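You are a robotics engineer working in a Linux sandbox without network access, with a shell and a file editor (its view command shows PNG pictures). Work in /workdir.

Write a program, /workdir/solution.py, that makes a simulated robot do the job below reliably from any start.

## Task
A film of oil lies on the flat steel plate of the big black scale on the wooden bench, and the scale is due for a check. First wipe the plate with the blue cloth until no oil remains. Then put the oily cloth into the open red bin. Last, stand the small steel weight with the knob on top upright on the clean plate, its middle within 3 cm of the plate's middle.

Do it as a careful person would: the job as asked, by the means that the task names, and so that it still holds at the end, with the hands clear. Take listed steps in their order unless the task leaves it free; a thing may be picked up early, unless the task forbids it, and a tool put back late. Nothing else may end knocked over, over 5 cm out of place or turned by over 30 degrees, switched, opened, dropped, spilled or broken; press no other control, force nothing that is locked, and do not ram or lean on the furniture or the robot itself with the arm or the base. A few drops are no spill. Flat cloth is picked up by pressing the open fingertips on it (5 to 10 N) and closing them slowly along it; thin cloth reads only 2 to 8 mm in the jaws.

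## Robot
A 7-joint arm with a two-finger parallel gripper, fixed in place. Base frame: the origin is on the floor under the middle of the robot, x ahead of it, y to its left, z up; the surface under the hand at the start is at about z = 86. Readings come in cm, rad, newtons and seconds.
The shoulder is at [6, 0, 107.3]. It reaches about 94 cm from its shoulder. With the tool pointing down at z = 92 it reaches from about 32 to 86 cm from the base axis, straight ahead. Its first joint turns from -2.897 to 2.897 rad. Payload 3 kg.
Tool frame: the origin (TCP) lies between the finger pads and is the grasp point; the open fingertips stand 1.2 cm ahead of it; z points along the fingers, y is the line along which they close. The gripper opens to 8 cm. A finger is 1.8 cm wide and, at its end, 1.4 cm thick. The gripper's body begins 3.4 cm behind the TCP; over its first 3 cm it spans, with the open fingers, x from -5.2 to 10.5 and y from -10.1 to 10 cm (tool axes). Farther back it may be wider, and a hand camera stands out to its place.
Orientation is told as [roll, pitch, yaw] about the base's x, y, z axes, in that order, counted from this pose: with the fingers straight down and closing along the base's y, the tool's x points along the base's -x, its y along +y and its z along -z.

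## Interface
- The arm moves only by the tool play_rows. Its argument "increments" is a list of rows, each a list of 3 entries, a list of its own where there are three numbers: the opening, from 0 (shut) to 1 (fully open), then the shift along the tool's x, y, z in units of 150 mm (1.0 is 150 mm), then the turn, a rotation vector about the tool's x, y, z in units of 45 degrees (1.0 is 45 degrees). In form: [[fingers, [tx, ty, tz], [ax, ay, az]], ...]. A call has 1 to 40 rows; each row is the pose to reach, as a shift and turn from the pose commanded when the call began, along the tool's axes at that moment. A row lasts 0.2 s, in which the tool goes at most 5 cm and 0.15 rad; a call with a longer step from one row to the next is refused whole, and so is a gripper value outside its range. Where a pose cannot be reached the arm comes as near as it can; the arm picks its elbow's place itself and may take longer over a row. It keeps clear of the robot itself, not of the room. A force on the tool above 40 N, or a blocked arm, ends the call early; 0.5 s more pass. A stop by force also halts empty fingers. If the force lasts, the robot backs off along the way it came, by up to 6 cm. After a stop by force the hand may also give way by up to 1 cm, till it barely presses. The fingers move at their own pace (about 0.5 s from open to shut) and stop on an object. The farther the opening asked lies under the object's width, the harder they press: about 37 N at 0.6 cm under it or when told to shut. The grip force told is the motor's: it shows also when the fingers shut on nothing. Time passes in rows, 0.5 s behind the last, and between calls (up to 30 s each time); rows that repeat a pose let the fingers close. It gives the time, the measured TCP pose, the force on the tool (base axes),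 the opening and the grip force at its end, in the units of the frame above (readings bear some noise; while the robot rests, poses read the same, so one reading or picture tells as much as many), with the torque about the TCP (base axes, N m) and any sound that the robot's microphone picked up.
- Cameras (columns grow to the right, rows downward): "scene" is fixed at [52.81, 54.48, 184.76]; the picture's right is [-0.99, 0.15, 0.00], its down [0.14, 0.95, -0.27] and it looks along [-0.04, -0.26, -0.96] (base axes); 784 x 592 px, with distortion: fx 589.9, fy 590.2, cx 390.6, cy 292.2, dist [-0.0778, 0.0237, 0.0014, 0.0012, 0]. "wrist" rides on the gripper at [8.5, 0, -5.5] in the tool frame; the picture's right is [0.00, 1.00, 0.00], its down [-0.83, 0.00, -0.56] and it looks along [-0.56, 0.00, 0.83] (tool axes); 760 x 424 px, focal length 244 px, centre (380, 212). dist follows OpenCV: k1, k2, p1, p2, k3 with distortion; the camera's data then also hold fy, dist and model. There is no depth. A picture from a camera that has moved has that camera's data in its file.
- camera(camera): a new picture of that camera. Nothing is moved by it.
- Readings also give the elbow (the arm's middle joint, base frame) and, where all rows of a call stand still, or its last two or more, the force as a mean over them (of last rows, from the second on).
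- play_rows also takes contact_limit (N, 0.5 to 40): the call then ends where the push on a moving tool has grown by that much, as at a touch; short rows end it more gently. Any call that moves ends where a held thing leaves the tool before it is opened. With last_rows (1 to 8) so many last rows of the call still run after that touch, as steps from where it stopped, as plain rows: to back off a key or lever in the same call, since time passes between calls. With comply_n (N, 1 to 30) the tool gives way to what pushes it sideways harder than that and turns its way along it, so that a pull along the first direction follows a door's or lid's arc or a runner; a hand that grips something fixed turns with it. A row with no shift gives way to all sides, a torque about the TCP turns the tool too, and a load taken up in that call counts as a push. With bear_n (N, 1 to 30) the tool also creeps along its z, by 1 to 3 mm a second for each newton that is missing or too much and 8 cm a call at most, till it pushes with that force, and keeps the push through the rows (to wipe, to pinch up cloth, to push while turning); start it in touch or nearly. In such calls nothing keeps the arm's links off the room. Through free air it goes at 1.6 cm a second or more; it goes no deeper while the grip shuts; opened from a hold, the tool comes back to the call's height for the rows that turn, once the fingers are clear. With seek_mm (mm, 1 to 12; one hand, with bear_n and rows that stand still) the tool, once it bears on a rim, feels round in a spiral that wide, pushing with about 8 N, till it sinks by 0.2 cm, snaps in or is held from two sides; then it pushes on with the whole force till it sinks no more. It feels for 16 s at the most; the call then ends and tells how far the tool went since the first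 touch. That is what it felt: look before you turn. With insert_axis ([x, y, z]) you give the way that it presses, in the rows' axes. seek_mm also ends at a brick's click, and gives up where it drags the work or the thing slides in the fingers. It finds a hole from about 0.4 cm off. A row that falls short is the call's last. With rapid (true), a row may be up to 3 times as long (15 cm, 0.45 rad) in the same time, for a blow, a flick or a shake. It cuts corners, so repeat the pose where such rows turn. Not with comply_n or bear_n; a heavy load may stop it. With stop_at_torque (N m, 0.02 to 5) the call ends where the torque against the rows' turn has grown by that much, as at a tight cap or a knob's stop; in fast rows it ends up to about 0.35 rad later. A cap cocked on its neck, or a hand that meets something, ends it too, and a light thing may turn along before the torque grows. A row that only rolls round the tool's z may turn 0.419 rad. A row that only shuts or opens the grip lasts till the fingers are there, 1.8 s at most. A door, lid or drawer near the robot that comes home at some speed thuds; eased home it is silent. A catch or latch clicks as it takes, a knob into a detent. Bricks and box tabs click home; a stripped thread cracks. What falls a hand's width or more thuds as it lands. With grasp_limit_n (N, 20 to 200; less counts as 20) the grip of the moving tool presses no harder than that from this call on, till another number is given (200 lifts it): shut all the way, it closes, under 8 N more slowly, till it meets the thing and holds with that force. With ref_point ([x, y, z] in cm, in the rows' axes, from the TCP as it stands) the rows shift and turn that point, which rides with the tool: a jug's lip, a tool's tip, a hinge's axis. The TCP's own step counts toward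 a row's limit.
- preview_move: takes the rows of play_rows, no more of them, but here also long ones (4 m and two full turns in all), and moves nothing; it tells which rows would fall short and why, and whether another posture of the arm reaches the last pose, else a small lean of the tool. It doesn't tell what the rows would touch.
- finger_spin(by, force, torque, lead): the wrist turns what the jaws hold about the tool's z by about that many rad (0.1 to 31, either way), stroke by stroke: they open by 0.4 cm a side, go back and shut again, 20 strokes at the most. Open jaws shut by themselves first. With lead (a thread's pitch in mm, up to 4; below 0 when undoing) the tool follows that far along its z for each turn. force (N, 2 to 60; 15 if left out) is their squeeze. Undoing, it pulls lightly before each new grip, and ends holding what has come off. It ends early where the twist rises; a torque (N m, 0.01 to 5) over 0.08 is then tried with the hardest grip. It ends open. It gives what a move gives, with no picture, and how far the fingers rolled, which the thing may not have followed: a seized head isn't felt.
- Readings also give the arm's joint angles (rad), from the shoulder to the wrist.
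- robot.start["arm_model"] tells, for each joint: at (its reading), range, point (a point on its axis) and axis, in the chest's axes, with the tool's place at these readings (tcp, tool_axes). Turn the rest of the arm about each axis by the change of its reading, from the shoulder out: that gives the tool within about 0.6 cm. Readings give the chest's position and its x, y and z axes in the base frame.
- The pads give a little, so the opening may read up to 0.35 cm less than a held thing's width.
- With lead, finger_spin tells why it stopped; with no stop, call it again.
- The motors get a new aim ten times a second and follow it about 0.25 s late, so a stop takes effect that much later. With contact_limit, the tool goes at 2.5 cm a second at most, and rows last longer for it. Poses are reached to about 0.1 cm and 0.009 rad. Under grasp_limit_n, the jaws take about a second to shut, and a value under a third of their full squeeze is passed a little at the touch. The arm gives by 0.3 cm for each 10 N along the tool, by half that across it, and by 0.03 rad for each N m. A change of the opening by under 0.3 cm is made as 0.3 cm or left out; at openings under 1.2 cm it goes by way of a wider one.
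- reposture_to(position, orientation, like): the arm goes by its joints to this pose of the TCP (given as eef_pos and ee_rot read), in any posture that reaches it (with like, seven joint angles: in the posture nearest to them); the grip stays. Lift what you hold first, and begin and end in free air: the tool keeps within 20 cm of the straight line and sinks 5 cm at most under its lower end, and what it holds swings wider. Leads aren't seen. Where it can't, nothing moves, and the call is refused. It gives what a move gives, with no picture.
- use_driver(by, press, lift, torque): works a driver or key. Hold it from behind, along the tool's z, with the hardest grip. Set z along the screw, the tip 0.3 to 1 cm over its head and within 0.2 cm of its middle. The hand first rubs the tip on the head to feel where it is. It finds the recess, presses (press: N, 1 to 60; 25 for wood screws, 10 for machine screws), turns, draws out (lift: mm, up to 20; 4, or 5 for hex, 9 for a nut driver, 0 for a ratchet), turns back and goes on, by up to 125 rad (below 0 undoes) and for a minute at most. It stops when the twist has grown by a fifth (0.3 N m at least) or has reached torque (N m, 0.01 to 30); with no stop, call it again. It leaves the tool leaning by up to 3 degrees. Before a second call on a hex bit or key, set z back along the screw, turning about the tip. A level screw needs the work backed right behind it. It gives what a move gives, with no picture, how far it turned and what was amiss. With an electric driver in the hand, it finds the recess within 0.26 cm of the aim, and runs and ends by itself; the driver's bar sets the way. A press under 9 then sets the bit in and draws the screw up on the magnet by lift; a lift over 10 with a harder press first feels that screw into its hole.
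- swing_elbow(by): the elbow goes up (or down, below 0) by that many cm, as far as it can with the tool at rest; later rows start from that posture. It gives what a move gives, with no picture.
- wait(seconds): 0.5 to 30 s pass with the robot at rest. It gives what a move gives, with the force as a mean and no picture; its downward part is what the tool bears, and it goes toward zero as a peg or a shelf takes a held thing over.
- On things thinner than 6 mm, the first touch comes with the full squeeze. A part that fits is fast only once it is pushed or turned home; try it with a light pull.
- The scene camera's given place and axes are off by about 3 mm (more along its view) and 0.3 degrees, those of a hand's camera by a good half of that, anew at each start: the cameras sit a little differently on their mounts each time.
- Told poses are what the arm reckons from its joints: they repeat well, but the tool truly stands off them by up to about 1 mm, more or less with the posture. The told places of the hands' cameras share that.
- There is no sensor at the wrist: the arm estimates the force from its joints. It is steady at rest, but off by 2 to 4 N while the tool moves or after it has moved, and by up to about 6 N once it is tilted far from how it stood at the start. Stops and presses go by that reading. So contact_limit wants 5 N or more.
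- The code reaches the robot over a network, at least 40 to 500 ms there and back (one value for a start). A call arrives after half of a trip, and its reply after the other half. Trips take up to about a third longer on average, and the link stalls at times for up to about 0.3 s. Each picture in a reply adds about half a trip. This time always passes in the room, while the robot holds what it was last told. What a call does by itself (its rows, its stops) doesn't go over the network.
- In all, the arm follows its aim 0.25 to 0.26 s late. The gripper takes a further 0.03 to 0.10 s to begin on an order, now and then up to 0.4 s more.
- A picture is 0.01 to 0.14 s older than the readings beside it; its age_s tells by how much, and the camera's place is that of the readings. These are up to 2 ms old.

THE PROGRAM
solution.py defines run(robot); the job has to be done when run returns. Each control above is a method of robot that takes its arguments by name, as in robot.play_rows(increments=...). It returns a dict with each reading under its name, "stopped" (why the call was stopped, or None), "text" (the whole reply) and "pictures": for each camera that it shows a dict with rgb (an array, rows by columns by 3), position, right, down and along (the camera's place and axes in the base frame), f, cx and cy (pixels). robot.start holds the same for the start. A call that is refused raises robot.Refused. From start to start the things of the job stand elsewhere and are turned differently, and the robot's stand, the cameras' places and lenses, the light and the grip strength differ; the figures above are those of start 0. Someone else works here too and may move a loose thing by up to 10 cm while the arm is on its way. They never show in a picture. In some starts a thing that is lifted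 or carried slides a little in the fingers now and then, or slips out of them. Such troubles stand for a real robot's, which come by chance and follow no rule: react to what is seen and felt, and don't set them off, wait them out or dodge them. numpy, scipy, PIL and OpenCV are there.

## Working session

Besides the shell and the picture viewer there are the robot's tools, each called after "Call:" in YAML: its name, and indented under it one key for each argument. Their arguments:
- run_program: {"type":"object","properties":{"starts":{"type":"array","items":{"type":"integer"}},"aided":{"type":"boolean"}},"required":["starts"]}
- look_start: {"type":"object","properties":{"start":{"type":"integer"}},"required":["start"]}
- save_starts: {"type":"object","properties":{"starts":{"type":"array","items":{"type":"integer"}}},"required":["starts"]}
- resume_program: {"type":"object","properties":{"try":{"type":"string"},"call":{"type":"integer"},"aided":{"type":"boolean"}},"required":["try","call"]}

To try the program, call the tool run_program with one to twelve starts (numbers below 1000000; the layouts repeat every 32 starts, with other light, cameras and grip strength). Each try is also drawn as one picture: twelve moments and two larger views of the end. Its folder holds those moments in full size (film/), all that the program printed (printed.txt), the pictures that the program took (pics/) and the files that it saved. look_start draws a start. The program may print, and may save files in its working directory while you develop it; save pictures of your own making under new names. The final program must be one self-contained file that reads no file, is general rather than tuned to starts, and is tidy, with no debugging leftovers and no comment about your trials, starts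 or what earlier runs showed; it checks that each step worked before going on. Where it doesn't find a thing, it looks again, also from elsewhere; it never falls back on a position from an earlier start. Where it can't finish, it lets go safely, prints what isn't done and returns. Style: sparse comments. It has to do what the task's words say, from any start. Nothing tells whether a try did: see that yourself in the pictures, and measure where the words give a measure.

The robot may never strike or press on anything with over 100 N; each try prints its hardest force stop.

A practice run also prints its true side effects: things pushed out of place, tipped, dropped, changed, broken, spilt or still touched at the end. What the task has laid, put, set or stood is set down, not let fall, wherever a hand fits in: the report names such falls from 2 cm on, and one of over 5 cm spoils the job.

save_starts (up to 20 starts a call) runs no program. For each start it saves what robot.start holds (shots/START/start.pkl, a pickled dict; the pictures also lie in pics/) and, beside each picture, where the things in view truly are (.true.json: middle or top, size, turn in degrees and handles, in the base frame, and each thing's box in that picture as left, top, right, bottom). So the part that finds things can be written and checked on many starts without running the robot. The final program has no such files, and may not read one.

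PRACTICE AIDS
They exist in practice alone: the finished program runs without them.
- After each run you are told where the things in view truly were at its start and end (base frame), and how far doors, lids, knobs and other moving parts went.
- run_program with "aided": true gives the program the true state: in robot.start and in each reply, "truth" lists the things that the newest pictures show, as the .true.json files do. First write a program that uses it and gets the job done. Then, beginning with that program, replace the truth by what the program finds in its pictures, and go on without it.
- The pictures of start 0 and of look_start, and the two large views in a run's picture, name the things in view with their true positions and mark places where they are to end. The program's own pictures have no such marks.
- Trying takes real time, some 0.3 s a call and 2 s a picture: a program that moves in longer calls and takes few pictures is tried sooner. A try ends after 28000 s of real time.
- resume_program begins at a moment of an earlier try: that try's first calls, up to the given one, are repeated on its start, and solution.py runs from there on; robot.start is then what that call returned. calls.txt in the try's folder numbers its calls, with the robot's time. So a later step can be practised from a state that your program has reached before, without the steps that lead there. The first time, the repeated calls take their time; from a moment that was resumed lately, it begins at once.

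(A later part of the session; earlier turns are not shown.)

Call:
run_program:
  starts: [224,225,226,227,228,229,230,231]

```text
start 224: the program ran to its end; ended at 219 s after 96 calls; force stops 0; side effects: none; picture: runs/014_start224/film.png
truly, at the start (base frame, cm): microfiber cloth middle [58.2, 55.8, 86.1], its own corners [[48.4, 66.1, 86.2], [47.9, 46.6, 86.1], [67.1, 45.9, 86.1], [68.1, 65.5, 86.1]], 100% lying open; reject bin middle [36.6, 52.7, 88.7], turned 81.0 degrees; check weight middle [82.2, 40.1, 88.7], turned -180.0 degrees; postal scale pan top top [51.6, 26.0, 91.2], turned -90.0 degrees; postal scale tare button middle [36.3, 16.8, 89.1], slid to -0.0 (shut 0.0, open 0.2); postal scale power switch middle [36.1, 35.4, 89.2], turned to -9.0 degrees (shut -9.0, open 9.0); postal scale pan middle [51.6, 26.0, 90.9], slid to 0.0 (shut -0.1, open 0.9); postal scale middle [48.1, 25.5, 87.7], turned -90.0 degrees; magnifier lamp head middle [19.0, 65.4, 120.7], turned to 0.1 degrees (shut -45.0, open 45.0)
truly, at the end (base frame, cm): microfiber cloth middle [36.8, 53.0, 88.0], its own corners [[34.3, 50.8, 86.4], [32.0, 48.9, 86.8], [33.0, 55.1, 86.6], [39.5, 55.9, 86.4]], 22% lying open; reject bin middle [36.6, 52.7, 88.7], turned 81.0 degrees; check weight middle [51.6, 26.0, 93.9], turned -180.0 degrees; postal scale pan top top [51.6, 26.0, 91.2], turned -90.0 degrees; postal scale pan middle [51.6, 26.0, 90.9], slid to 0.01 (shut -0.1, open 0.9); postal scale middle [48.1, 25.5, 87.7], turned -90.0 degrees; postal scale power switch middle [36.1, 35.4, 89.2], turned to -9.0 degrees (shut -9.0, open 9.0); insert press power switch middle [85.6, 18.5, 90.8], turned to -9.0 degrees (shut -9.0, open 9.0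); insert press ram middle [85.0, 7.0, 113.6], slid to -0.0 (shut -0.2, open 7.2); sensor housing middle [60.0, -5.0, 87.2], turned -107.0 degrees; insert press sliding jig middle [82.7, 7.0, 88.2], slid to 0.0 (shut 0.0, open 10.0); hardware cabinet springs drawer middle [95.2, 31.0, 108.8], slid to 0.0 (shut 0.0, open 12.5); hardware cabinet clips drawer middle [95.2, 31.0, 102.0], slid to 0.0 (shut 0.0, open 12.5); nut middle [91.0, 41.5, 94.1], turned -90.0 degrees; washer middle [94.5, 31.0, 93.9], turned -90.0 degrees; hardware cabinet washers drawer middle [95.2, 31.0, 95.2], slid to 0.0 (shut 0.0, open 12.5)
truly, parts that move: postal scale tare button slides from 0 (shut) to 2 (open) mm: -0 at the start, -0 to -0 on the way, -0 at the end; postal scale power switch turns from -9 (shut) to 9 (open) degrees: -9 at the start, -9 to -9 on the way, -9 at the end; postal scale pan slides from -1 (shut) to 9 (open) mm: 0 at the start, 0 to 0.7 on the way, 0.1 at the end; magnifier lamp head turns from -45 (shut) to 45 (open) degrees: 0.1 at the start, 0.1 to 0.1 on the way, 0.1 at the end; insert press ram slides from -2 (shut) to 72 (open) mm: -0 at the start, -0 to -0 on the way, -0 at the end; insert press power switch turns from -9 (shut) to 9 (open) degrees: -9 at the start, -9 to -9 on the way, -9 at the end; insert press sliding jig slides from 0 (shut) to 100 (open) mm: 0 at the start, 0 to 0 on the way, 0 at the end; color fan deck purple leaf turns from -80 (shut) to 80 (open) degrees: 42 at the start, 42 to 42 on the way, 42 at the end
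The plate is wiped, the cloth is in the bin and the weight stands on the plate.

start 225: the program ran to its end; ended at 186 s after 93 calls; force stops 0; side effects: none; picture: runs/014_start225/film.png
truly, at the start (base frame, cm): microfiber cloth middle [53.2, 55.8, 86.1], its own corners [[43.4, 66.1, 86.2], [42.9, 46.6, 86.1], [62.1, 45.9, 86.1], [63.1, 65.5, 86.1]], 100% lying open; reject bin middle [32.2, 59.8, 88.7], turned 27.0 degrees; check weight middle [66.0, 36.9, 88.7], turned -53.0 degrees; postal scale pan top top [46.6, 26.0, 91.2], turned -90.0 degrees; postal scale tare button middle [31.3, 16.8, 89.1], slid to -0.0 (shut 0.0, open 0.2); postal scale power switch middle [31.1, 35.4, 89.2], turned to -9.0 degrees (shut -9.0, open 9.0); postal scale pan middle [46.6, 26.0, 90.9], slid to 0.0 (shut -0.1, open 0.9); postal scale middle [43.1, 25.5, 87.7], turned -90.0 degrees
truly, at the end (base frame, cm): microfiber cloth middle [32.8, 60.0, 88.7], its own corners [[29.2, 58.5, 86.4], [28.1, 60.1, 87.1], [34.3, 59.9, 87.6], [37.3, 62.5, 86.6]], 21% lying open; reject bin middle [32.2, 59.8, 88.7], turned 27.0 degrees; check weight middle [46.9, 25.9, 93.9], turned -52.0 degrees; postal scale pan top top [46.6, 25.8, 91.2], turned -91.0 degrees; postal scale pan middle [46.6, 25.8, 90.9], slid to 0.01 (shut -0.1, open 0.9); postal scale middle [43.1, 25.4, 87.7], turned -91.0 degrees; postal scale power switch middle [31.2, 35.3, 89.2], turned to -9.0 degrees (shut -9.0, open 9.0); postal scale tare button middle [31.2, 16.7, 89.1], slid to -0.0 (shut 0.0, open 0.2); insert press power switch middle [80.6, 18.5, 90.8], turned to -9.0 degrees (shut -9.0, open 9.0); insert press ram middle [80.0, 7.0, 113.6], slid to -0.0 (shut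 -0.2, open 7.2); sensor housing middle [55.0, -5.0, 87.2], turned -107.0 degrees; insert press sliding jig middle [77.7, 7.0, 88.2], slid to 0.0 (shut 0.0, open 10.0); hardware cabinet springs drawer middle [90.2, 31.0, 108.8], slid to 0.0 (shut 0.0, open 12.5); hardware cabinet clips drawer middle [90.2, 31.0, 102.0], slid to 0.0 (shut 0.0, open 12.5); nut middle [86.0, 41.5, 94.1], turned -90.0 degrees; washer middle [89.5, 31.0, 93.9], turned -90.0 degrees
truly, parts that move: postal scale tare button slides from 0 (shut) to 2 (open) mm: -0 at the start, -0 to -0 on the way, -0 at the end; postal scale power switch turns from -9 (shut) to 9 (open) degrees: -9 at the start, -9 to -9 on the way, -9 at the end; postal scale pan slides from -1 (shut) to 9 (open) mm: 0 at the start, 0 to 0.5 on the way, 0.1 at the end; insert press ram slides from -2 (shut) to 72 (open) mm: -0 at the start, -0 to -0 on the way, -0 at the end; insert press power switch turns from -9 (shut) to 9 (open) degrees: -9 at the start, -9 to -9 on the way, -9 at the end; insert press sliding jig slides from 0 (shut) to 100 (open) mm: 0 at the start, 0 to 0 on the way, 0 at the end; color fan deck purple leaf turns from -80 (shut) to 80 (open) degrees: 42 at the start, 42 to 42 on the way, 42 at the end; color fan deck pink leaf turns from -80 (shut) to 80 (open) degrees: 30 at the start, 30 to 30 on the way, 30 at the end
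Trying again: the weight is not where it was seen
The plate is wiped, the cloth is in the bin and the weight stands on the plate.

start 226: the program ran to its end; ended at 174 s after 70 calls; force stops 0; side effects: none; picture: runs/014_start226/film.png
truly, at the start (base frame, cm): microfiber cloth middle [58.2, 45.8, 86.1], its own corners [[48.4, 56.1, 86.2], [47.9, 36.6, 86.1], [67.1, 35.9, 86.1], [68.1, 55.5, 86.1]], 100% lying open; reject bin middle [37.6, 50.7, 88.7], turned 124.0 degrees; check weight middle [78.1, 41.3, 88.7], turned 136.0 degrees; postal scale pan top top [51.6, 16.0, 91.2], turned -90.0 degrees; postal scale pan middle [51.6, 16.0, 90.9], slid to 0.0 (shut -0.1, open 0.9); postal scale tare button middle [36.3, 6.8, 89.1], slid to -0.0 (shut 0.0, open 0.2); postal scale middle [48.1, 15.5, 87.7], turned -90.0 degrees; postal scale power switch middle [36.1, 25.4, 89.2], turned to -9.0 degrees (shut -9.0, open 9.0); sensor housing middle [60.0, -15.0, 87.2], turned -107.0 degrees; insert press ram middle [85.0, -3.0, 113.6], slid to -0.0 (shut -0.2, open 7.2); sensor housing middle [60.0, -22.0, 87.2], turned -101.0 degrees
truly, at the end (base frame, cm): microfiber cloth middle [37.2, 50.4, 88.3], its own corners [[34.5, 52.7, 86.4], [36.5, 45.3, 86.9], [38.9, 52.7, 86.5], [32.6, 52.7, 86.4]], 19% lying open; reject bin middle [37.6, 50.7, 88.7], turned 124.0 degrees; check weight middle [51.5, 16.1, 93.9], turned 115.0 degrees; postal scale pan top top [51.6, 16.0, 91.2], turned -90.0 degrees; postal scale pan middle [51.6, 16.0, 90.9], slid to 0.01 (shut -0.1, open 0.9); postal scale middle [48.1, 15.6, 87.7], turned -90.0 degrees; postal scale power switch middle [36.1, 25.4, 89.2], turned to -9.0 degrees (shut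 -9.0, open 9.0); postal scale tare button middle [36.3, 6.8, 89.1], slid to -0.0 (shut 0.0, open 0.2); insert press power switch middle [85.6, 8.5, 90.8], turned to -9.0 degrees (shut -9.0, open 9.0); insert press ram middle [85.0, -3.0, 113.6], slid to -0.0 (shut -0.2, open 7.2); sensor housing middle [60.0, -15.0, 87.2], turned -107.0 degrees; insert press sliding jig middle [82.7, -3.0, 88.2], slid to 0.0 (shut 0.0, open 10.0); hardware cabinet springs drawer middle [95.2, 21.0, 108.8], slid to 0.0 (shut 0.0, open 12.5); hardware cabinet clips drawer middle [95.2, 21.0, 102.0], slid to 0.0 (shut 0.0, open 12.5); nut middle [91.0, 31.5, 94.1], turned -90.0 degrees; washer middle [94.5, 21.0, 93.9], turned -90.0 degrees
truly, parts that move: postal scale pan slides from -1 (shut) to 9 (open) mm: 0 at the start, 0 to 0.4 on the way, 0.1 at the end; postal scale tare button slides from 0 (shut) to 2 (open) mm: -0 at the start, -0 to -0 on the way, -0 at the end; postal scale power switch turns from -9 (shut) to 9 (open) degrees: -9 at the start, -9 to -9 on the way, -9 at the end; insert press ram slides from -2 (shut) to 72 (open) mm: -0 at the start, -0 to -0 on the way, -0 at the end; insert press power switch turns from -9 (shut) to 9 (open) degrees: -9 at the start, -9 to -9 on the way, -9 at the end; insert press sliding jig slides from 0 (shut) to 100 (open) mm: 0 at the start, 0 to 0 on the way, 0 at the end; color fan deck purple leaf turns from -80 (shut) to 80 (open) degrees: 42 at the start, 42 to 42 on the way, 42 at the end; color fan deck pink leaf turns from -80 (shut) to 80 (open) degrees: 30 at the start, 30 to 30 on the way, 30 at the end
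The plate is wiped, the cloth is in the bin and the weight stands on the plate.

start 227: the program ran to its end; ended at 173 s after 70 calls; force stops 0; side effects: none; picture: runs/014_start227/film.png
truly, at the start (base frame, cm): microfiber cloth middle [53.2, 50.8, 86.1], its own corners [[43.4, 61.1, 86.2], [42.9, 41.6, 86.1], [62.1, 40.9, 86.1], [63.1, 60.5, 86.1]], 100% lying open; reject bin middle [31.6, 45.4, 88.7], turned 70.0 degrees; check weight middle [70.2, 23.8, 88.7], turned 149.0 degrees; postal scale pan top top [46.6, 21.0, 91.2], turned -90.0 degrees; magnifier lamp head middle [14.0, 60.4, 120.7], turned to 0.1 degrees (shut -45.0, open 45.0); postal scale power switch middle [31.1, 30.4, 89.2], turned to -9.0 degrees (shut -9.0, open 9.0); safety goggles middle [-1.0, 58.0, 89.7], turned 0.0 degrees; postal scale pan middle [46.6, 21.0, 90.9], slid to 0.0 (shut -0.1, open 0.9); postal scale middle [43.1, 20.5, 87.7], turned -90.0 degrees; postal scale tare button middle [31.3, 11.8, 89.1], slid to -0.0 (shut 0.0, open 0.2); color fan deck purple leaf middle [45.2, 67.3, 89.1], turned to 42.0 degrees (shut -80.0, open 80.0); color fan deck pink leaf middle [44.3, 68.2, 88.8], turned to 30.0 degrees (shut -80.0, open 80.0)
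truly, at the end (base frame, cm): microfiber cloth middle [31.5, 45.5, 88.1], its own corners [[30.7, 43.4, 86.4], [26.7, 43.3, 86.4], [30.0, 47.7, 86.4], [32.7, 49.0, 86.4]], 21% lying open; reject bin middle [31.6, 45.4, 88.7], turned 70.0 degrees; check weight middle [46.7, 21.0, 93.9], turned 165.0 degrees; postal scale pan top top [46.6, 21.0, 91.2], turned -90.0 degrees; postal scale pan middle [46.6, 21.0, 90.9], slid to 0.01 (shut -0.1, open 0.9); postal scale middle [43.1, 20.5, 87.7], turned -90.0 degrees; postal scale power switch middle [31.1, 30.4, 89.2], turned to -9.0 degrees (shut -9.0, open 9.0); insert press power switch middle [80.6, 13.5, 90.8], turned to -9.0 degrees (shut -9.0, open 9.0); insert press ram middle [80.0, 2.0, 113.6], slid to -0.0 (shut -0.2, open 7.2); sensor housing middle [55.0, -10.0, 87.2], turned -107.0 degrees; insert press sliding jig middle [77.7, 2.0, 88.2], slid to 0.0 (shut 0.0, open 10.0); hardware cabinet springs drawer middle [90.2, 26.0, 108.8], slid to 0.0 (shut 0.0, open 12.5); hardware cabinet clips drawer middle [90.2, 26.0, 102.0], slid to 0.0 (shut 0.0, open 12.5); nut middle [86.0, 36.5, 94.1], turned -90.0 degrees; washer middle [89.5, 26.0, 93.9], turned -90.0 degrees; hardware cabinet washers drawer middle [90.2, 26.0, 95.2], slid to 0.0 (shut 0.0, open 12.5)
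truly, parts that move: magnifier lamp head turns from -45 (shut) to 45 (open) degrees: 0.1 at the start, 0.1 to 0.1 on the way, 0.1 at the end; postal scale power switch turns from -9 (shut) to 9 (open) degrees: -9 at the start, -9 to -9 on the way, -9 at the end; postal scale pan slides from -1 (shut) to 9 (open) mm: 0 at the start, 0 to 0.6 on the way, 0.1 at the end; postal scale tare button slides from 0 (shut) to 2 (open) mm: -0 at the start, -0 to -0 on the way, -0 at the end; color fan deck purple leaf turns from -80 (shut) to 80 (open) degrees: 42 at the start, 42 to 42 on the way, 42 at the end; color fan deck pink leaf turns from -80 (shut) to 80 (open) degrees: 30 at the start, 30 to 30 on the way, 30 at the end; insert press ram slides from -2 (shut) to 72 (open) mm: -0 at the start, -0 to -0 on the way, -0 at the end; insert press power switch turns from -9 (shut) to 9 (open) degrees: -9 at the start, -9 to -9 on the way, -9 at the end
The plate is wiped, the cloth is in the bin and the weight stands on the plate.

start 228: the program ran to its end; ended at 190 s after 70 calls; force stops 0; side effects: none; picture: runs/014_start228/film.png
truly, at the start (base frame, cm): microfiber cloth middle [58.2, 55.8, 86.1], its own corners [[48.4, 66.1, 86.2], [47.9, 46.6, 86.1], [67.1, 45.9, 86.1], [68.1, 65.5, 86.1]], 100% lying open; reject bin middle [37.7, 51.8, 88.7], turned -57.0 degrees; check weight middle [76.8, 55.8, 88.7], turned -148.0 degrees; postal scale pan top top [51.6, 26.0, 91.2], turned -90.0 degrees; sensor housing middle [60.0, -5.0, 87.2], turned -107.0 degrees; postal scale tare button middle [36.3, 16.8, 89.1], slid to -0.0 (shut 0.0, open 0.2); sensor housing middle [60.0, -12.0, 87.2], turned -101.0 degrees; postal scale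 pan middle [51.6, 26.0, 90.9], slid to 0.0 (shut -0.1, open 0.9); insert press ram middle [85.0, 7.0, 113.6], slid to -0.0 (shut -0.2, open 7.2); idler wheel middle [60.0, -22.0, 86.8], turned -90.0 degrees; postal scale middle [48.1, 25.5, 87.7], turned -90.0 degrees; idler wheel middle [60.0, -28.5, 86.8], turned -90.0 degrees; arbor press ram middle [85.0, -22.0, 110.7], slid to 0.0 (shut -0.2, open 7.2)
truly, at the end (base frame, cm): microfiber cloth middle [37.6, 51.9, 88.0], its own corners [[38.7, 50.6, 86.4], [37.4, 47.2, 86.4], [39.2, 54.2, 86.5], [36.0, 56.3, 87.0]], 24% lying open; reject bin middle [37.7, 51.8, 88.7], turned -57.0 degrees; check weight middle [51.9, 26.2, 93.9], turned 140.0 degrees; postal scale pan top top [51.6, 26.0, 91.2], turned -90.0 degrees; postal scale pan middle [51.6, 26.0, 90.9], slid to 0.01 (shut -0.1, open 0.9); postal scale middle [48.1, 25.6, 87.7], turned -90.0 degrees; postal scale power switch middle [36.1, 35.4, 89.2], turned to -9.0 degrees (shut -9.0, open 9.0); postal scale tare button middle [36.3, 16.8, 89.1], slid to -0.0 (shut 0.0, open 0.2); insert press power switch middle [85.6, 18.5, 90.8], turned to -9.0 degrees (shut -9.0, open 9.0); insert press ram middle [85.0, 7.0, 113.6], slid to -0.0 (shut -0.2, open 7.2); sensor housing middle [60.0, -5.0, 87.2], turned -107.0 degrees; washer middle [91.0, 31.0, 93.9], turned -90.0 degrees; disc magnet middle [92.0, 39.0, 107.6], turned -90.0 degrees; insert press sliding jig middle [82.7, 7.0, 88.2], slid to 0.0 (shut 0.0, open 10.0); disc magnet middle [92.0, 41.5, 107.6], turned -90.0 degrees; star knob middle [91.5, 41.5, 101.8], turned -6.0 degrees
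truly, parts that move: postal scale tare button slides from 0 (shut) to 2 (open) mm: -0 at the start, -0 to -0 on the way, -0 at the end; postal scale pan slides from -1 (shut) to 9 (open) mm: 0 at the start, 0 to 0.6 on the way, 0.1 at the end; insert press ram slides from -2 (shut) to 72 (open) mm: -0 at the start, -0 to -0 on the way, -0 at the end; arbor press ram slides from -2 (shut) to 72 (open) mm: 0 at the start, 0 to 0 on the way, 0 at the end; postal scale power switch turns from -9 (shut) to 9 (open) degrees: -9 at the start, -9 to -9 on the way, -9 at the end; insert press power switch turns from -9 (shut) to 9 (open) degrees: -9 at the start, -9 to -9 on the way, -9 at the end; color fan deck purple leaf turns from -80 (shut) to 80 (open) degrees: 42 at the start, 42 to 42 on the way, 42 at the end; color fan deck pink leaf turns from -80 (shut) to 80 (open) degrees: 30 at the start, 30 to 30 on the way, 30 at the end
The plate is wiped, the cloth is in the bin and the weight stands on the plate.

start 229: the program ran to its end; ended at 174 s after 70 calls; force stops 0; side effects: none; picture: runs/014_start229/film.png
truly, at the start (base frame, cm): microfiber cloth middle [53.2, 50.8, 86.1], its own corners [[43.4, 61.1, 86.2], [42.9, 41.6, 86.1], [62.1, 40.9, 86.1], [63.1, 60.5, 86.1]], 100% lying open; reject bin middle [32.5, 49.8, 88.7], turned 79.0 degrees; check weight middle [71.8, 44.0, 88.7], turned 176.0 degrees; postal scale pan top top [46.6, 21.0, 91.2], turned -90.0 degrees; postal scale pan middle [46.6, 21.0, 90.9], slid to 0.0 (shut -0.1, open 0.9); insert press ram middle [80.0, 2.0, 113.6], slid to -0.0 (shut -0.2, open 7.2); postal scale middle [43.1, 20.5, 87.7], turned -90.0 degrees; insert press lever middle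 [80.9, -3.8, 124.7], turned to -0.0 degrees (shut 0.0, open 75.0); sensor housing middle [55.0, -10.0, 87.2], turned -107.0 degrees; postal scale tare button middle [31.3, 11.8, 89.1], slid to -0.0 (shut 0.0, open 0.2); sensor housing middle [55.0, -17.0, 87.2], turned -101.0 degrees; insert press sliding jig middle [77.7, 2.0, 88.2], slid to 0.0 (shut 0.0, open 10.0); insert press power switch middle [80.6, 13.5, 90.8], turned to -9.0 degrees (shut -9.0, open 9.0); postal scale power switch middle [31.1, 30.4, 89.2], turned to -9.0 degrees (shut -9.0, open 9.0); hardware cabinet springs drawer middle [90.2, 26.0, 108.8], slid to 0.0 (shut 0.0, open 12.5); idler wheel middle [55.0, -27.0, 86.8], turned -90.0 degrees
truly, at the end (base frame, cm): microfiber cloth middle [33.4, 49.3, 88.3], its own corners [[30.8, 49.1, 86.4], [34.5, 44.2, 87.3], [30.8, 49.9, 86.4], [34.7, 54.1, 86.7]], 24% lying open; reject bin middle [32.5, 49.8, 88.7], turned 79.0 degrees; check weight middle [46.5, 21.3, 93.9], turned 175.0 degrees; postal scale pan top top [46.6, 21.0, 91.2], turned -90.0 degrees; postal scale pan middle [46.6, 21.0, 90.9], slid to 0.01 (shut -0.1, open 0.9); postal scale middle [43.1, 20.5, 87.7], turned -90.0 degrees; postal scale power switch middle [31.1, 30.4, 89.2], turned to -9.0 degrees (shut -9.0, open 9.0); insert press power switch middle [80.6, 13.5, 90.8], turned to -9.0 degrees (shut -9.0, open 9.0); insert press ram middle [80.0, 2.0, 113.6], slid to -0.0 (shut -0.2, open 7.2); sensor housing middle [55.0, -10.0, 87.2], turned -107.0 degrees; insert press sliding jig middle [77.7, 2.0, 88.2], slid to 0.0 (shut 0.0, open 10.0); star knob middle [86.5, 36.5, 101.8], turned -6.0 degrees; hardware cabinet springs drawer middle [90.2, 26.0, 108.8], slid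 to 0.0 (shut 0.0, open 12.5); hardware cabinet clips drawer middle [90.2, 26.0, 102.0], slid to 0.0 (shut 0.0, open 12.5); nut middle [86.0, 36.5, 94.1], turned -90.0 degrees; hardware cabinet washers drawer middle [90.2, 26.0, 95.2], slid to 0.0 (shut 0.0, open 12.5)
truly, parts that move: postal scale pan slides from -1 (shut) to 9 (open) mm: 0 at the start, 0 to 0.6 on the way, 0.1 at the end; insert press ram slides from -2 (shut) to 72 (open) mm: -0 at the start, -0 to -0 on the way, -0 at the end; insert press lever turns from 0 (shut) to 75 (open) degrees: -0 at the start, -0 to -0 on the way, -0 at the end; postal scale tare button slides from 0 (shut) to 2 (open) mm: -0 at the start, -0 to -0 on the way, -0 at the end; insert press sliding jig slides from 0 (shut) to 100 (open) mm: 0 at the start, 0 to 0 on the way, 0 at the end; insert press power switch turns from -9 (shut) to 9 (open) degrees: -9 at the start, -9 to -9 on the way, -9 at the end; postal scale power switch turns from -9 (shut) to 9 (open) degrees: -9 at the start, -9 to -9 on the way, -9 at the end; hardware cabinet springs drawer slides from 0 (shut) to 125 (open) mm: 0 at the start, 0 to 0 on the way, 0 at the end
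The plate is wiped, the cloth is in the bin and the weight stands on the plate.

start 230: the program ran to its end; ended at 172 s after 70 calls; force stops 0; side effects: none; picture: runs/014_start230/film.png
truly, at the start (base frame, cm): microfiber cloth middle [58.2, 50.8, 86.1], its own corners [[48.4, 61.1, 86.2], [47.9, 41.6, 86.1], [67.1, 40.9, 86.1], [68.1, 60.5, 86.1]], 100% lying open; reject bin middle [36.0, 45.3, 88.7], turned 84.0 degrees; check weight middle [70.5, 43.7, 88.7], turned -156.0 degrees; postal scale pan top top [51.6, 21.0, 91.2], turned -90.0 degrees; magnifier lamp head middle [19.0, 60.4, 120.7], turned to 0.1 degrees (shut -45.0, open 45.0); postal scale power switch middle [36.1, 30.4, 89.2], turned to -9.0 degrees (shut -9.0, open 9.0); postal scale tare button middle [36.3, 11.8, 89.1], slid to -0.0 (shut 0.0, open 0.2); postal scale pan middle [51.6, 21.0, 90.9], slid to 0.0 (shut -0.1, open 0.9); postal scale middle [48.1, 20.5, 87.7], turned -90.0 degrees
truly, at the end (base frame, cm): microfiber cloth middle [35.9, 45.2, 87.9], its own corners [[38.6, 49.0, 86.4], [37.4, 39.2, 86.6], [32.4, 43.3, 86.5], [33.3, 48.2, 86.4]], 23% lying open; reject bin middle [36.0, 45.3, 88.7], turned 84.0 degrees; check weight middle [51.4, 20.8, 93.9], turned -151.0 degrees; postal scale pan top top [51.6, 21.0, 91.2], turned -90.0 degrees; postal scale pan middle [51.6, 21.0, 90.9], slid to 0.01 (shut -0.1, open 0.9); postal scale middle [48.1, 20.5, 87.7], turned -90.0 degrees; postal scale power switch middle [36.1, 30.4, 89.2], turned to -9.0 degrees (shut -9.0, open 9.0); postal scale tare button middle [36.3, 11.8, 89.1], slid to -0.0 (shut 0.0, open 0.2); insert press power switch middle [85.6, 13.5, 90.8], turned to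 -9.0 degrees (shut -9.0, open 9.0); insert press ram middle [85.0, 2.0, 113.6], slid to -0.0 (shut -0.2, open 7.2); sensor housing middle [60.0, -10.0, 87.2], turned -107.0 degrees; washer middle [91.0, 26.0, 93.9], turned -90.0 degrees; insert press sliding jig middle [82.7, 2.0, 88.2], slid to 0.0 (shut 0.0, open 10.0); star knob middle [91.5, 36.5, 101.8], turned -6.0 degrees; hardware cabinet springs drawer middle [95.2, 26.0, 108.8], slid to 0.0 (shut 0.0, open 12.5); hardware cabinet clips drawer middle [95.2, 26.0, 102.0], slid to 0.0 (shut 0.0, open 12.5)
truly, parts that move: magnifier lamp head turns from -45 (shut) to 45 (open) degrees: 0.1 at the start, 0.1 to 0.1 on the way, 0.1 at the end; postal scale power switch turns from -9 (shut) to 9 (open) degrees: -9 at the start, -9 to -9 on the way, -9 at the end; postal scale tare button slides from 0 (shut) to 2 (open) mm: -0 at the start, -0 to -0 on the way, -0 at the end; postal scale pan slides from -1 (shut) to 9 (open) mm: 0 at the start, 0 to 0.6 on the way, 0.1 at the end; insert press ram slides from -2 (shut) to 72 (open) mm: -0 at the start, -0 to -0 on the way, -0 at the end; insert press power switch turns from -9 (shut) to 9 (open) degrees: -9 at the start, -9 to -9 on the way, -9 at the end; insert press sliding jig slides from 0 (shut) to 100 (open) mm: 0 at the start, 0 to 0 on the way, 0 at the end; insert press lever turns from 0 (shut) to 75 (open) degrees: -0 at the start, -0 to -0 on the way, -0 at the end
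The plate is wiped, the cloth is in the bin and the weight stands on the plate.

start 231: the program ran to its end; ended at 186 s after 70 calls; force stops 0; side effects: none; picture: runs/014_start231/film.png
truly, at the start (base frame, cm): microfiber cloth middle [58.2, 55.8, 86.1], its own corners [[48.4, 66.1, 86.2], [47.9, 46.6, 86.1], [67.1, 45.9, 86.1], [68.1, 65.5, 86.1]], 100% lying open; reject bin middle [39.3, 56.6, 88.7], turned -74.0 degrees; check weight middle [72.0, 37.8, 88.7], turned 83.0 degrees; postal scale pan top top [51.6, 26.0, 91.2], turned -90.0 degrees; sensor housing middle [60.0, -5.0, 87.2], turned -107.0 degrees; sensor housing middle [60.0, -12.0, 87.2], turned -101.0 degrees; insert press lever middle [85.9, 1.2, 124.7], turned to -0.0 degrees (shut 0.0, open 75.0); insert press ram middle [85.0, 7.0, 113.6], slid to -0.0 (shut -0.2, open 7.2); arbor press ram middle [85.0, -22.0, 110.7], slid to 0.0 (shut -0.2, open 7.2); idler wheel middle [60.0, -22.0, 86.8], turned -90.0 degrees; arbor press lever middle [85.5, -27.8, 126.3], turned to -0.0 degrees (shut 0.0, open 75.0); idler wheel middle [60.0, -28.5, 86.8], turned -90.0 degrees; postal scale tare button middle [36.3, 16.8, 89.1], slid to -0.0 (shut 0.0, open 0.2); notebook middle [42.0, -35.0, 86.6], turned 0.0 degrees; postal scale pan middle [51.6, 26.0, 90.9], slid to 0.0 (shut -0.1, open 0.9)
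truly, at the end (base frame, cm): microfiber cloth middle [39.9, 56.0, 88.2], its own corners [[40.0, 54.5, 86.4], [38.1, 51.5, 86.4], [35.6, 57.4, 86.4], [41.7, 60.9, 86.5]], 21% lying open; reject bin middle [39.3, 56.6, 88.7], turned -74.0 degrees; check weight middle [51.7, 26.0, 93.9], turned 88.0 degrees; postal scale pan top top [51.6, 26.0, 91.2], turned -90.0 degrees; postal scale pan middle [51.6, 26.0, 90.9], slid to 0.01 (shut -0.1, open 0.9); postal scale middle [48.1, 25.5, 87.7], turned -90.0 degrees; postal scale power switch middle [36.1, 35.4, 89.2], turned to -9.0 degrees (shut -9.0, open 9.0); postal scale tare button middle [36.3, 16.8, 89.1], slid to -0.0 (shut 0.0, open 0.2); insert press power switch middle [85.6, 18.5, 90.8], turned to -9.0 degrees (shut -9.0, open 9.0); insert press ram middle [85.0, 7.0, 113.6], slid to -0.0 (shut -0.2, open 7.2); sensor housing middle [60.0, -5.0, 87.2], turned -107.0 degrees; washer middle [91.0, 31.0, 93.9], turned -90.0 degrees; insert press sliding jig middle [82.7, 7.0, 88.2], slid to 0.0 (shut 0.0, open 10.0); star knob middle [91.5, 41.5, 101.8], turned -6.0 degrees; hardware cabinet springs drawer middle [95.2, 31.0, 108.8], slid to 0.0 (shut 0.0, open 12.5); hardware cabinet clips drawer middle [95.2, 31.0, 102.0], slid to 0.0 (shut 0.0, open 12.5)
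truly, parts that move: insert press lever turns from 0 (shut) to 75 (open) degrees: -0 at the start, -0 to -0 on the way, -0 at the end; insert press ram slides from -2 (shut) to 72 (open) mm: -0 at the start, -0 to -0 on the way, -0 at the end; arbor press ram slides from -2 (shut) to 72 (open) mm: 0 at the start, 0 to 0 on the way, 0 at the end; arbor press lever turns from 0 (shut) to 75 (open) degrees: -0 at the start, -0 to -0 on the way, -0 at the end; postal scale tare button slides from 0 (shut) to 2 (open) mm: -0 at the start, -0 to -0 on the way, -0 at the end; postal scale pan slides from -1 (shut) to 9 (open) mm: 0 at the start, 0 to 0.6 on the way, 0.1 at the end; postal scale power switch turns from -9 (shut) to 9 (open) degrees: -9 at the start, -9 to -9 on the way, -9 at the end; insert press power switch turns from -9 (shut) to 9 (open) degrees: -9 at the start, -9 to -9 on the way, -9 at the end
The plate is wiped, the cloth is in the bin and the weight stands on the plate.
```

```bash
cd /workdir; for s in 224 225; do echo == $s; grep '^#' runs/014_start$s/trace.txt | grep -v 'find_plate\|find_wall\|# pic' | cut -c1-200; done; grep -h 'find_oil\|cloth_at' runs/014_start22[6-9]/trace.txt runs/014_start23*/trace.txt | tr '\n' ' '; grep -h find_weights runs/014*/trace.txt | grep '93.9' | cut -c1-80; cd dev; python o6.py 014_start224 014_start225
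```

```text
== 224
# find_bin ([36.19, 52.43], 1.42)
# find_cloth ([58.23, 55.49], 366.88)
# find_weights ([([82.28, 39.81, 88.7], [0.0, 0.0, 1.0], 0.55), ([41.87, 36.33, 92.58], [0.09, 1.0, 0.0], 0.26), ([43.49, 30.31, 92.58], [-0.86, 0.51, 0.0], 0.19)], [None, None])
# find_cloth ([58.41, 55.84], 383.04)
# find_oil (20.140625, [52.16, 25.95])
# find_oil (0.0, '')
# find_bin ([36.46, 52.83], 1.39)
# find_bin ([36.51, 52.91], 1.41)
# cloth_at_bin [37.25, 0.0]
# find_weights ([([82.23, 40.16, 88.7], [0.0, 0.0, 1.0], 0.66)], [None, None])
# plan_for (0.73, [82.23, 40.16, 88.6, 0.0, 0.49, 0.0], [51.53, 26.01, 93.8, 0.0, 0.49, 0.0], np.float64(2.76))
# track_weight (([82.53, 40.06, 88.7], [0.0, 0.0, 1.0], 0.51), [None, None])
# track_weight (([82.23, 40.11, 88.7], [0.0, 0.0, 1.0], 0.54), [None, None])
# find_weights ([([51.58, 26.01, 93.9], [0.0, 0.0, 1.0], 0.29)], [None, None])
# find_weights ([([51.53, 26.01, 93.9], [0.0, 0.0, 1.0], 0.3)], [None, None])
# find_weights ([([49.26, 15.9, 92.58], [-1.0, 0.04, 0.0], 0.28), ([85.96, 73.31, 87.38], [-1.0, 0.0, 0.0], 0.25), ([87.6, 22.07, 87.38], [0.17, 0.98, 0.0], 0.23)], [None, None])
# find_weights ([([51.61, 26.05, 93.9], [0.0, 0.0, 1.0], 0.49)], [None, None])
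# find_weights ([([51.56, 25.9, 93.9], [0.0, 0.0, 1.0], 0.32)], [None, None])
# find_weights ([([87.24, 21.55, 87.38], [0.09, -1.0, 0.0], 0.22)], [None, None])
# find_weights ([([85.77, 33.18, 87.38], [0.6, -0.8, 0.0], 0.16)], [None, None])
# find_weights ([([87.55, 22.62, 87.38], [0.17, 0.98, 0.0], 0.17)], [None, None])
# find_weights ([([43.28, 55.71, 88.7], [0.0, 0.0, 1.0], 0.03)], [None, None])
# find_weights ([([51.53, 25.91, 93.9], [0.0, 0.0, 1.0], 0.37)], [None, None])
== 225
# find_bin ([31.98, 59.33], 0.44)
# find_cloth ([53.09, 55.17], 373.44)
# find_weights ([([65.89, 36.21, 88.7], [0.0, 0.0, 1.0], 0.58), ([50.15, 36.63, 92.58], [0.01, 1.0, 0.0], 0.25), ([56.8, 36.33, 92.58], [0.01, 1.0, 0.0], 0.22)], [None, None])
# find_cloth ([53.16, 55.67], 363.2)
# find_oil (21.1875, [46.98, 25.83])
# find_oil (0.0, '')
# find_bin ([32.3, 59.52], 0.46)
# find_bin ([32.27, 59.56], 0.47)
# cloth_at_bin [40.56, 0.0]
# find_weights ([([65.89, 36.76, 88.7], [0.0, 0.0, 1.0], 0.66)], [None, None])
# plan_for (0.06, [65.89, 36.76, 88.6, 0.35, -0.13, -0.05], [46.74, 26.26, 93.8, 0.52, -0.12, -0.07], np.float64(2.76))
# track_weight (([66.19, 37.31, 88.7], [0.0, 0.0, 1.0], 0.01), [None, None])
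# find_weights ([([59.94, 42.71, 88.7], [0.0, 0.0, 1.0], 0.61)], [None, None])
# find_weights ([([59.89, 42.81, 88.7], [0.0, 0.0, 1.0], 0.65)], [None, None])
# plan_for (0.05, [59.89, 42.81, 88.6, 0.79, -0.15, -0.15], [46.74, 26.26, 93.8, 0.79, -0.15, -0.15], np.float64(2.76))
# track_weight (([59.89, 42.81, 88.7], [0.0, 0.0, 1.0], 0.57), [None, None])
# track_weight (([59.89, 42.81, 88.7], [0.0, 0.0, 1.0], 0.61), [None, None])
# find_weights ([([48.69, 28.16, 93.9], [0.0, 0.0, 1.0], 0.5)], [None, None])
# plan_for (0.04, [48.69, 28.16, 93.8, 0.52, -0.12, -0.07], [46.74, 25.76, 93.8, 0.52, -0.12, -0.07], np.float64(2.76))
# track_weight (([48.59, 28.16, 93.9], [0.0, 0.0, 1.0], 0.37), [None, None])
# track_weight (([48.69, 28.16, 93.9], [0.0, 0.0, 1.0], 0.43), [None, None])
# find_weights ([([46.84, 25.76, 93.9], [0.0, 0.0, 1.0], 0.46)], [None, None])
# find_oil (20.796875, [52.27, 15.99]) # find_oil (0.0, '') # cloth_at_bin [34.31, 0.0] # find_oil (21.984375, [47.21, 20.95]) # find_oil (0.0, '') # cloth_at_bin [31.19, 0.0] # find_oil (23.9375, [52.2, 25.78]) # find_oil (0.0, '') # cloth_at_bin [39.12, 0.0] # find_oil (23.234375, [47.07, 21.11]) # find_oil (0.0, '') # cloth_at_bin [37.31, 0.0] # find_oil (22.390625, [52.06, 20.89]) # find_oil (0.0, '') # cloth_at_bin [30.12, 0.0] # find_oil (23.171875, [51.91, 25.91]) # find_oil (0.0, '') # cloth_at_bin [30.56, 0.0] # find_weights ([([51.58, 26.01, 93.9], [0.0, 0.0, 1.0], 0.29)], [None, None])
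# find_weights ([([51.53, 26.01, 93.9], [0.0, 0.0, 1.0], 0.3)], [None, None])
# find_weights ([([51.61, 26.05, 93.9], [0.0, 0.0, 1.0], 0.49)], [None, None])
# find_weights ([([51.56, 25.9, 93.9], [0.0, 0.0, 1.0], 0.32)], [None, None])
# find_weights ([([51.53, 25.91, 93.9], [0.0, 0.0, 1.0], 0.37)], [None, None])
# find_weights ([([48.69, 28.16, 93.9], [0.0, 0.0, 1.0], 0.5)], [None, None])
# find_weights ([([46.84, 25.76, 93.9], [0.0, 0.0, 1.0], 0.46)], [None, None])
# find_weights ([([51.59, 16.2, 93.9], [0.0, 0.0, 1.0], 0.38)], [None, None])
# find_weights ([([46.73, 21.06, 93.9], [0.0, 0.0, 1.0], 0.42)], [None, None])
# find_weights ([([52.14, 25.99, 93.9], [0.0, 0.0, 1.0], 0.37)], [None, None])
# find_weights ([([46.4, 21.35, 93.9], [0.0, 0.0, 1.0], 0.43)], [None, None])
# find_weights ([([51.39, 20.75, 93.9], [0.0, 0.0, 1.0], 0.41)], [None, None])
# find_weights ([([51.59, 26.0, 93.9], [0.0, 0.0, 1.0], 0.41)], [None, None])
```

View /workdir/out/a.png

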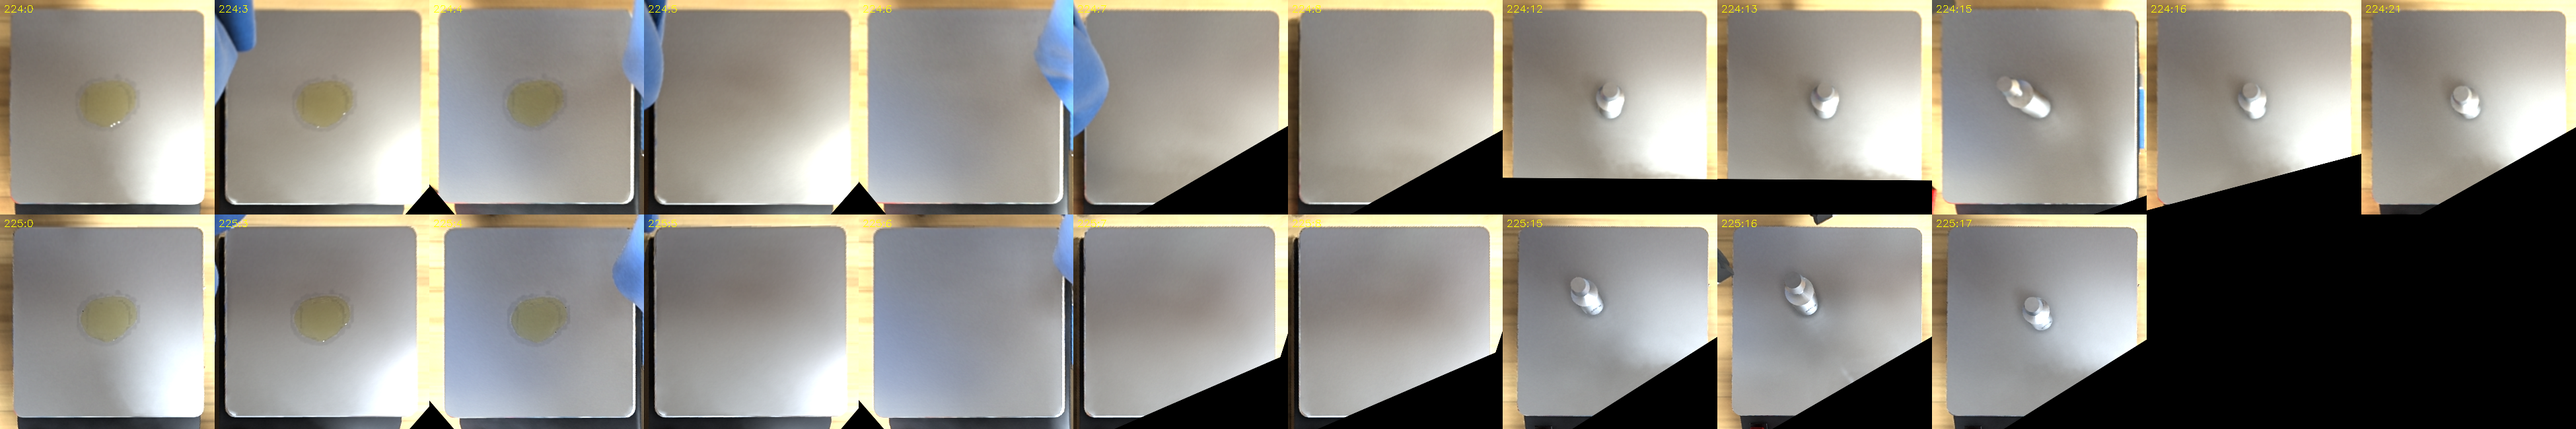

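```bash
cd /workdir; grep -v 'find_wall' runs/014_start225/trace.txt | sed 's/ q \[[^]]*\]//' | cut -c1-190 | sed -n '/cloth_at_bin/,$p'; grep find_plate runs/014_start225/trace.txt | tr '\n' ' '
```

```text
# cloth_at_bin [40.56, 0.0]
# pic scene 9
51 139.5 [68.03, 36.76, 102.47, 0.28, -0.01, -0.0] F [0.2, -0.1, 1.0] gap 7.98 0.0  
# pic wrist 10
# find_plate None
# find_weights ([([65.89, 36.76, 88.7], [0.0, 0.0, 1.0], 0.66)], [None, None])
# plan_for (0.06, [65.89, 36.76, 88.6, 0.35, -0.13, -0.05], [46.74, 26.26, 93.8, 0.52, -0.12, -0.07], np.float64(2.76))
53 142.8 [66.82, 37.15, 95.55, 0.35, -0.13, -0.05] F [0.3, 0.3, 1.7] gap 5.56 0.1  
# pic wrist 11
# track_weight (([66.19, 37.31, 88.7], [0.0, 0.0, 1.0], 0.01), [None, None])
55 144.5 [68.09, 37.43, 102.53, 0.29, -0.0, -0.0] F [1.6, 1.3, 0.8] gap 7.98 0.0  
# pic wrist 12
# find_plate None
# find_weights ([([59.94, 42.71, 88.7], [0.0, 0.0, 1.0], 0.61)], [None, None])
57 147.1 [61.73, 44.09, 102.53, 0.67, 0.01, 0.01] F [0.4, -1.0, 1.6] gap 7.98 0.0  
# pic wrist 13
# find_plate None
# find_weights ([([59.89, 42.81, 88.7], [0.0, 0.0, 1.0], 0.65)], [None, None])
# plan_for (0.05, [59.89, 42.81, 88.6, 0.79, -0.15, -0.15], [46.74, 26.26, 93.8, 0.79, -0.15, -0.15], np.float64(2.76))
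59 150.1 [60.93, 43.82, 95.45, 0.78, -0.15, -0.15] F [2.9, 0.8, 1.1] gap 5.56 0.1  
# pic wrist 14
# track_weight (([59.89, 42.81, 88.7], [0.0, 0.0, 1.0], 0.57), [None, None])
# track_weight (([59.89, 42.81, 88.7], [0.0, 0.0, 1.0], 0.61), [None, None])
61 151.8 [60.43, 43.38, 92.5, 0.78, -0.15, -0.15] F [1.3, 1.1, 2.3] gap 5.56 0.0  
62 154.2 [60.0, 42.8, 88.67, 0.79, -0.15, -0.15] F [2.2, 1.8, 2.0] gap 5.56 0.0 {'contact_limit': 8} 
63 155.8 [60.0, 42.82, 88.68, 0.79, -0.15, -0.15] F [2.6, 2.0, 1.7] gap 2.76 31.8  
64 158.0 [60.36, 43.28, 96.36, 0.79, -0.15, -0.15] F [2.2, -0.2, -0.9] gap 1.66 32.2  
65 160.6 [46.73, 26.31, 96.45, 0.79, -0.14, -0.15] F [3.2, 3.1, 5.4] gap 1.69 32.3  
66 161.7 [46.66, 26.21, 96.46, 0.78, -0.15, -0.15] F [1.4, 1.6, 0.2] gap 1.69 31.5 {'contact_limit': 5} stopped in row 2: the force on the tool changed by as much as was asked; the commanded
67 163.3 [46.74, 26.32, 96.38, 0.79, -0.15, -0.15] F [1.4, 1.6, -0.5] gap 5.59 0.0  
68 164.9 [47.83, 27.46, 104.23, 0.79, -0.15, -0.15] F [1.6, -1.0, -0.9] gap 5.59 0.1  
69 166.6 [48.79, 27.51, 107.69, 0.57, -0.0, -0.0] F [1.4, -1.1, 0.5] gap 7.98 0.0  
# pic wrist 15
# find_plate ([46.74, 25.76], 0.0)
# find_weights ([([48.69, 28.16, 93.9], [0.0, 0.0, 1.0], 0.5)], [None, None])
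# plan_for (0.04, [48.69, 28.16, 93.8, 0.52, -0.12, -0.07], [46.74, 25.76, 93.8, 0.52, -0.12, -0.07], np.float64(2.76))
71 170.3 [49.45, 28.67, 100.74, 0.53, -0.12, -0.07] F [2.6, 0.5, 1.9] gap 5.59 0.1  
# pic wrist 16
# track_weight (([48.59, 28.16, 93.9], [0.0, 0.0, 1.0], 0.37), [None, None])
# track_weight (([48.69, 28.16, 93.9], [0.0, 0.0, 1.0], 0.43), [None, None])
73 172.0 [49.17, 28.51, 97.85, 0.53, -0.12, -0.07] F [2.6, -1.4, 1.1] gap 5.59 0.1  
74 174.4 [48.68, 28.14, 93.77, 0.52, -0.13, -0.06] F [2.5, -1.2, 1.2] gap 5.59 0.1 {'contact_limit': 8} 
75 176.0 [48.68, 28.13, 93.79, 0.52, -0.12, -0.06] F [2.5, -1.4, 1.7] gap 2.78 31.5  
76 177.4 [49.11, 28.34, 96.25, 0.52, -0.13, -0.06] F [1.3, 1.6, 0.0] gap 2.78 32.5  
77 178.6 [46.69, 25.69, 96.28, 0.53, -0.12, -0.07] F [2.6, 0.7, -0.4] gap 2.78 32.1  
78 181.2 [46.76, 25.85, 93.77, 0.53, -0.12, -0.07] F [3.0, 1.2, 1.2] gap 2.78 32.2 {'contact_limit': 5} stopped in row 10: the force on the tool changed by as much as was asked; the commande
79 182.8 [46.77, 25.85, 93.78, 0.53, -0.12, -0.07] F [1.6, 1.3, 0.5] gap 5.56 0.1  
80 184.4 [47.67, 26.35, 101.71, 0.53, -0.12, -0.07] F [0.4, -0.7, 1.2] gap 5.56 0.1  
81 185.9 [48.72, 26.96, 107.79, 0.56, 0.0, 0.01] F [2.6, -0.2, -0.8] gap 7.98 0.0  
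# pic wrist 17
# find_plate ([46.74, 25.76], 0.0)
# find_weights ([([46.84, 25.76, 93.9], [0.0, 0.0, 1.0], 0.46)], [None, None])
# find_plate ([46.49, 25.26], 0.0) # find_plate ([46.49, 26.01], 0.0) # find_plate None # find_plate None # find_plate ([46.49, 26.01], -1.57) # find_plate ([46.24, 25.76], 1.59) # find_plate ([46.49, 26.01], -1.57) # find_plate ([46.49, 26.01], 1.57) # find_plate ([46.74, 26.26], 1.57) # find_plate ([46.74, 26.26], 1.57) # find_plate None # find_plate None # find_plate None # find_plate ([46.74, 25.76], 0.0) # find_plate ([46.74, 25.76], 0.0) 
```

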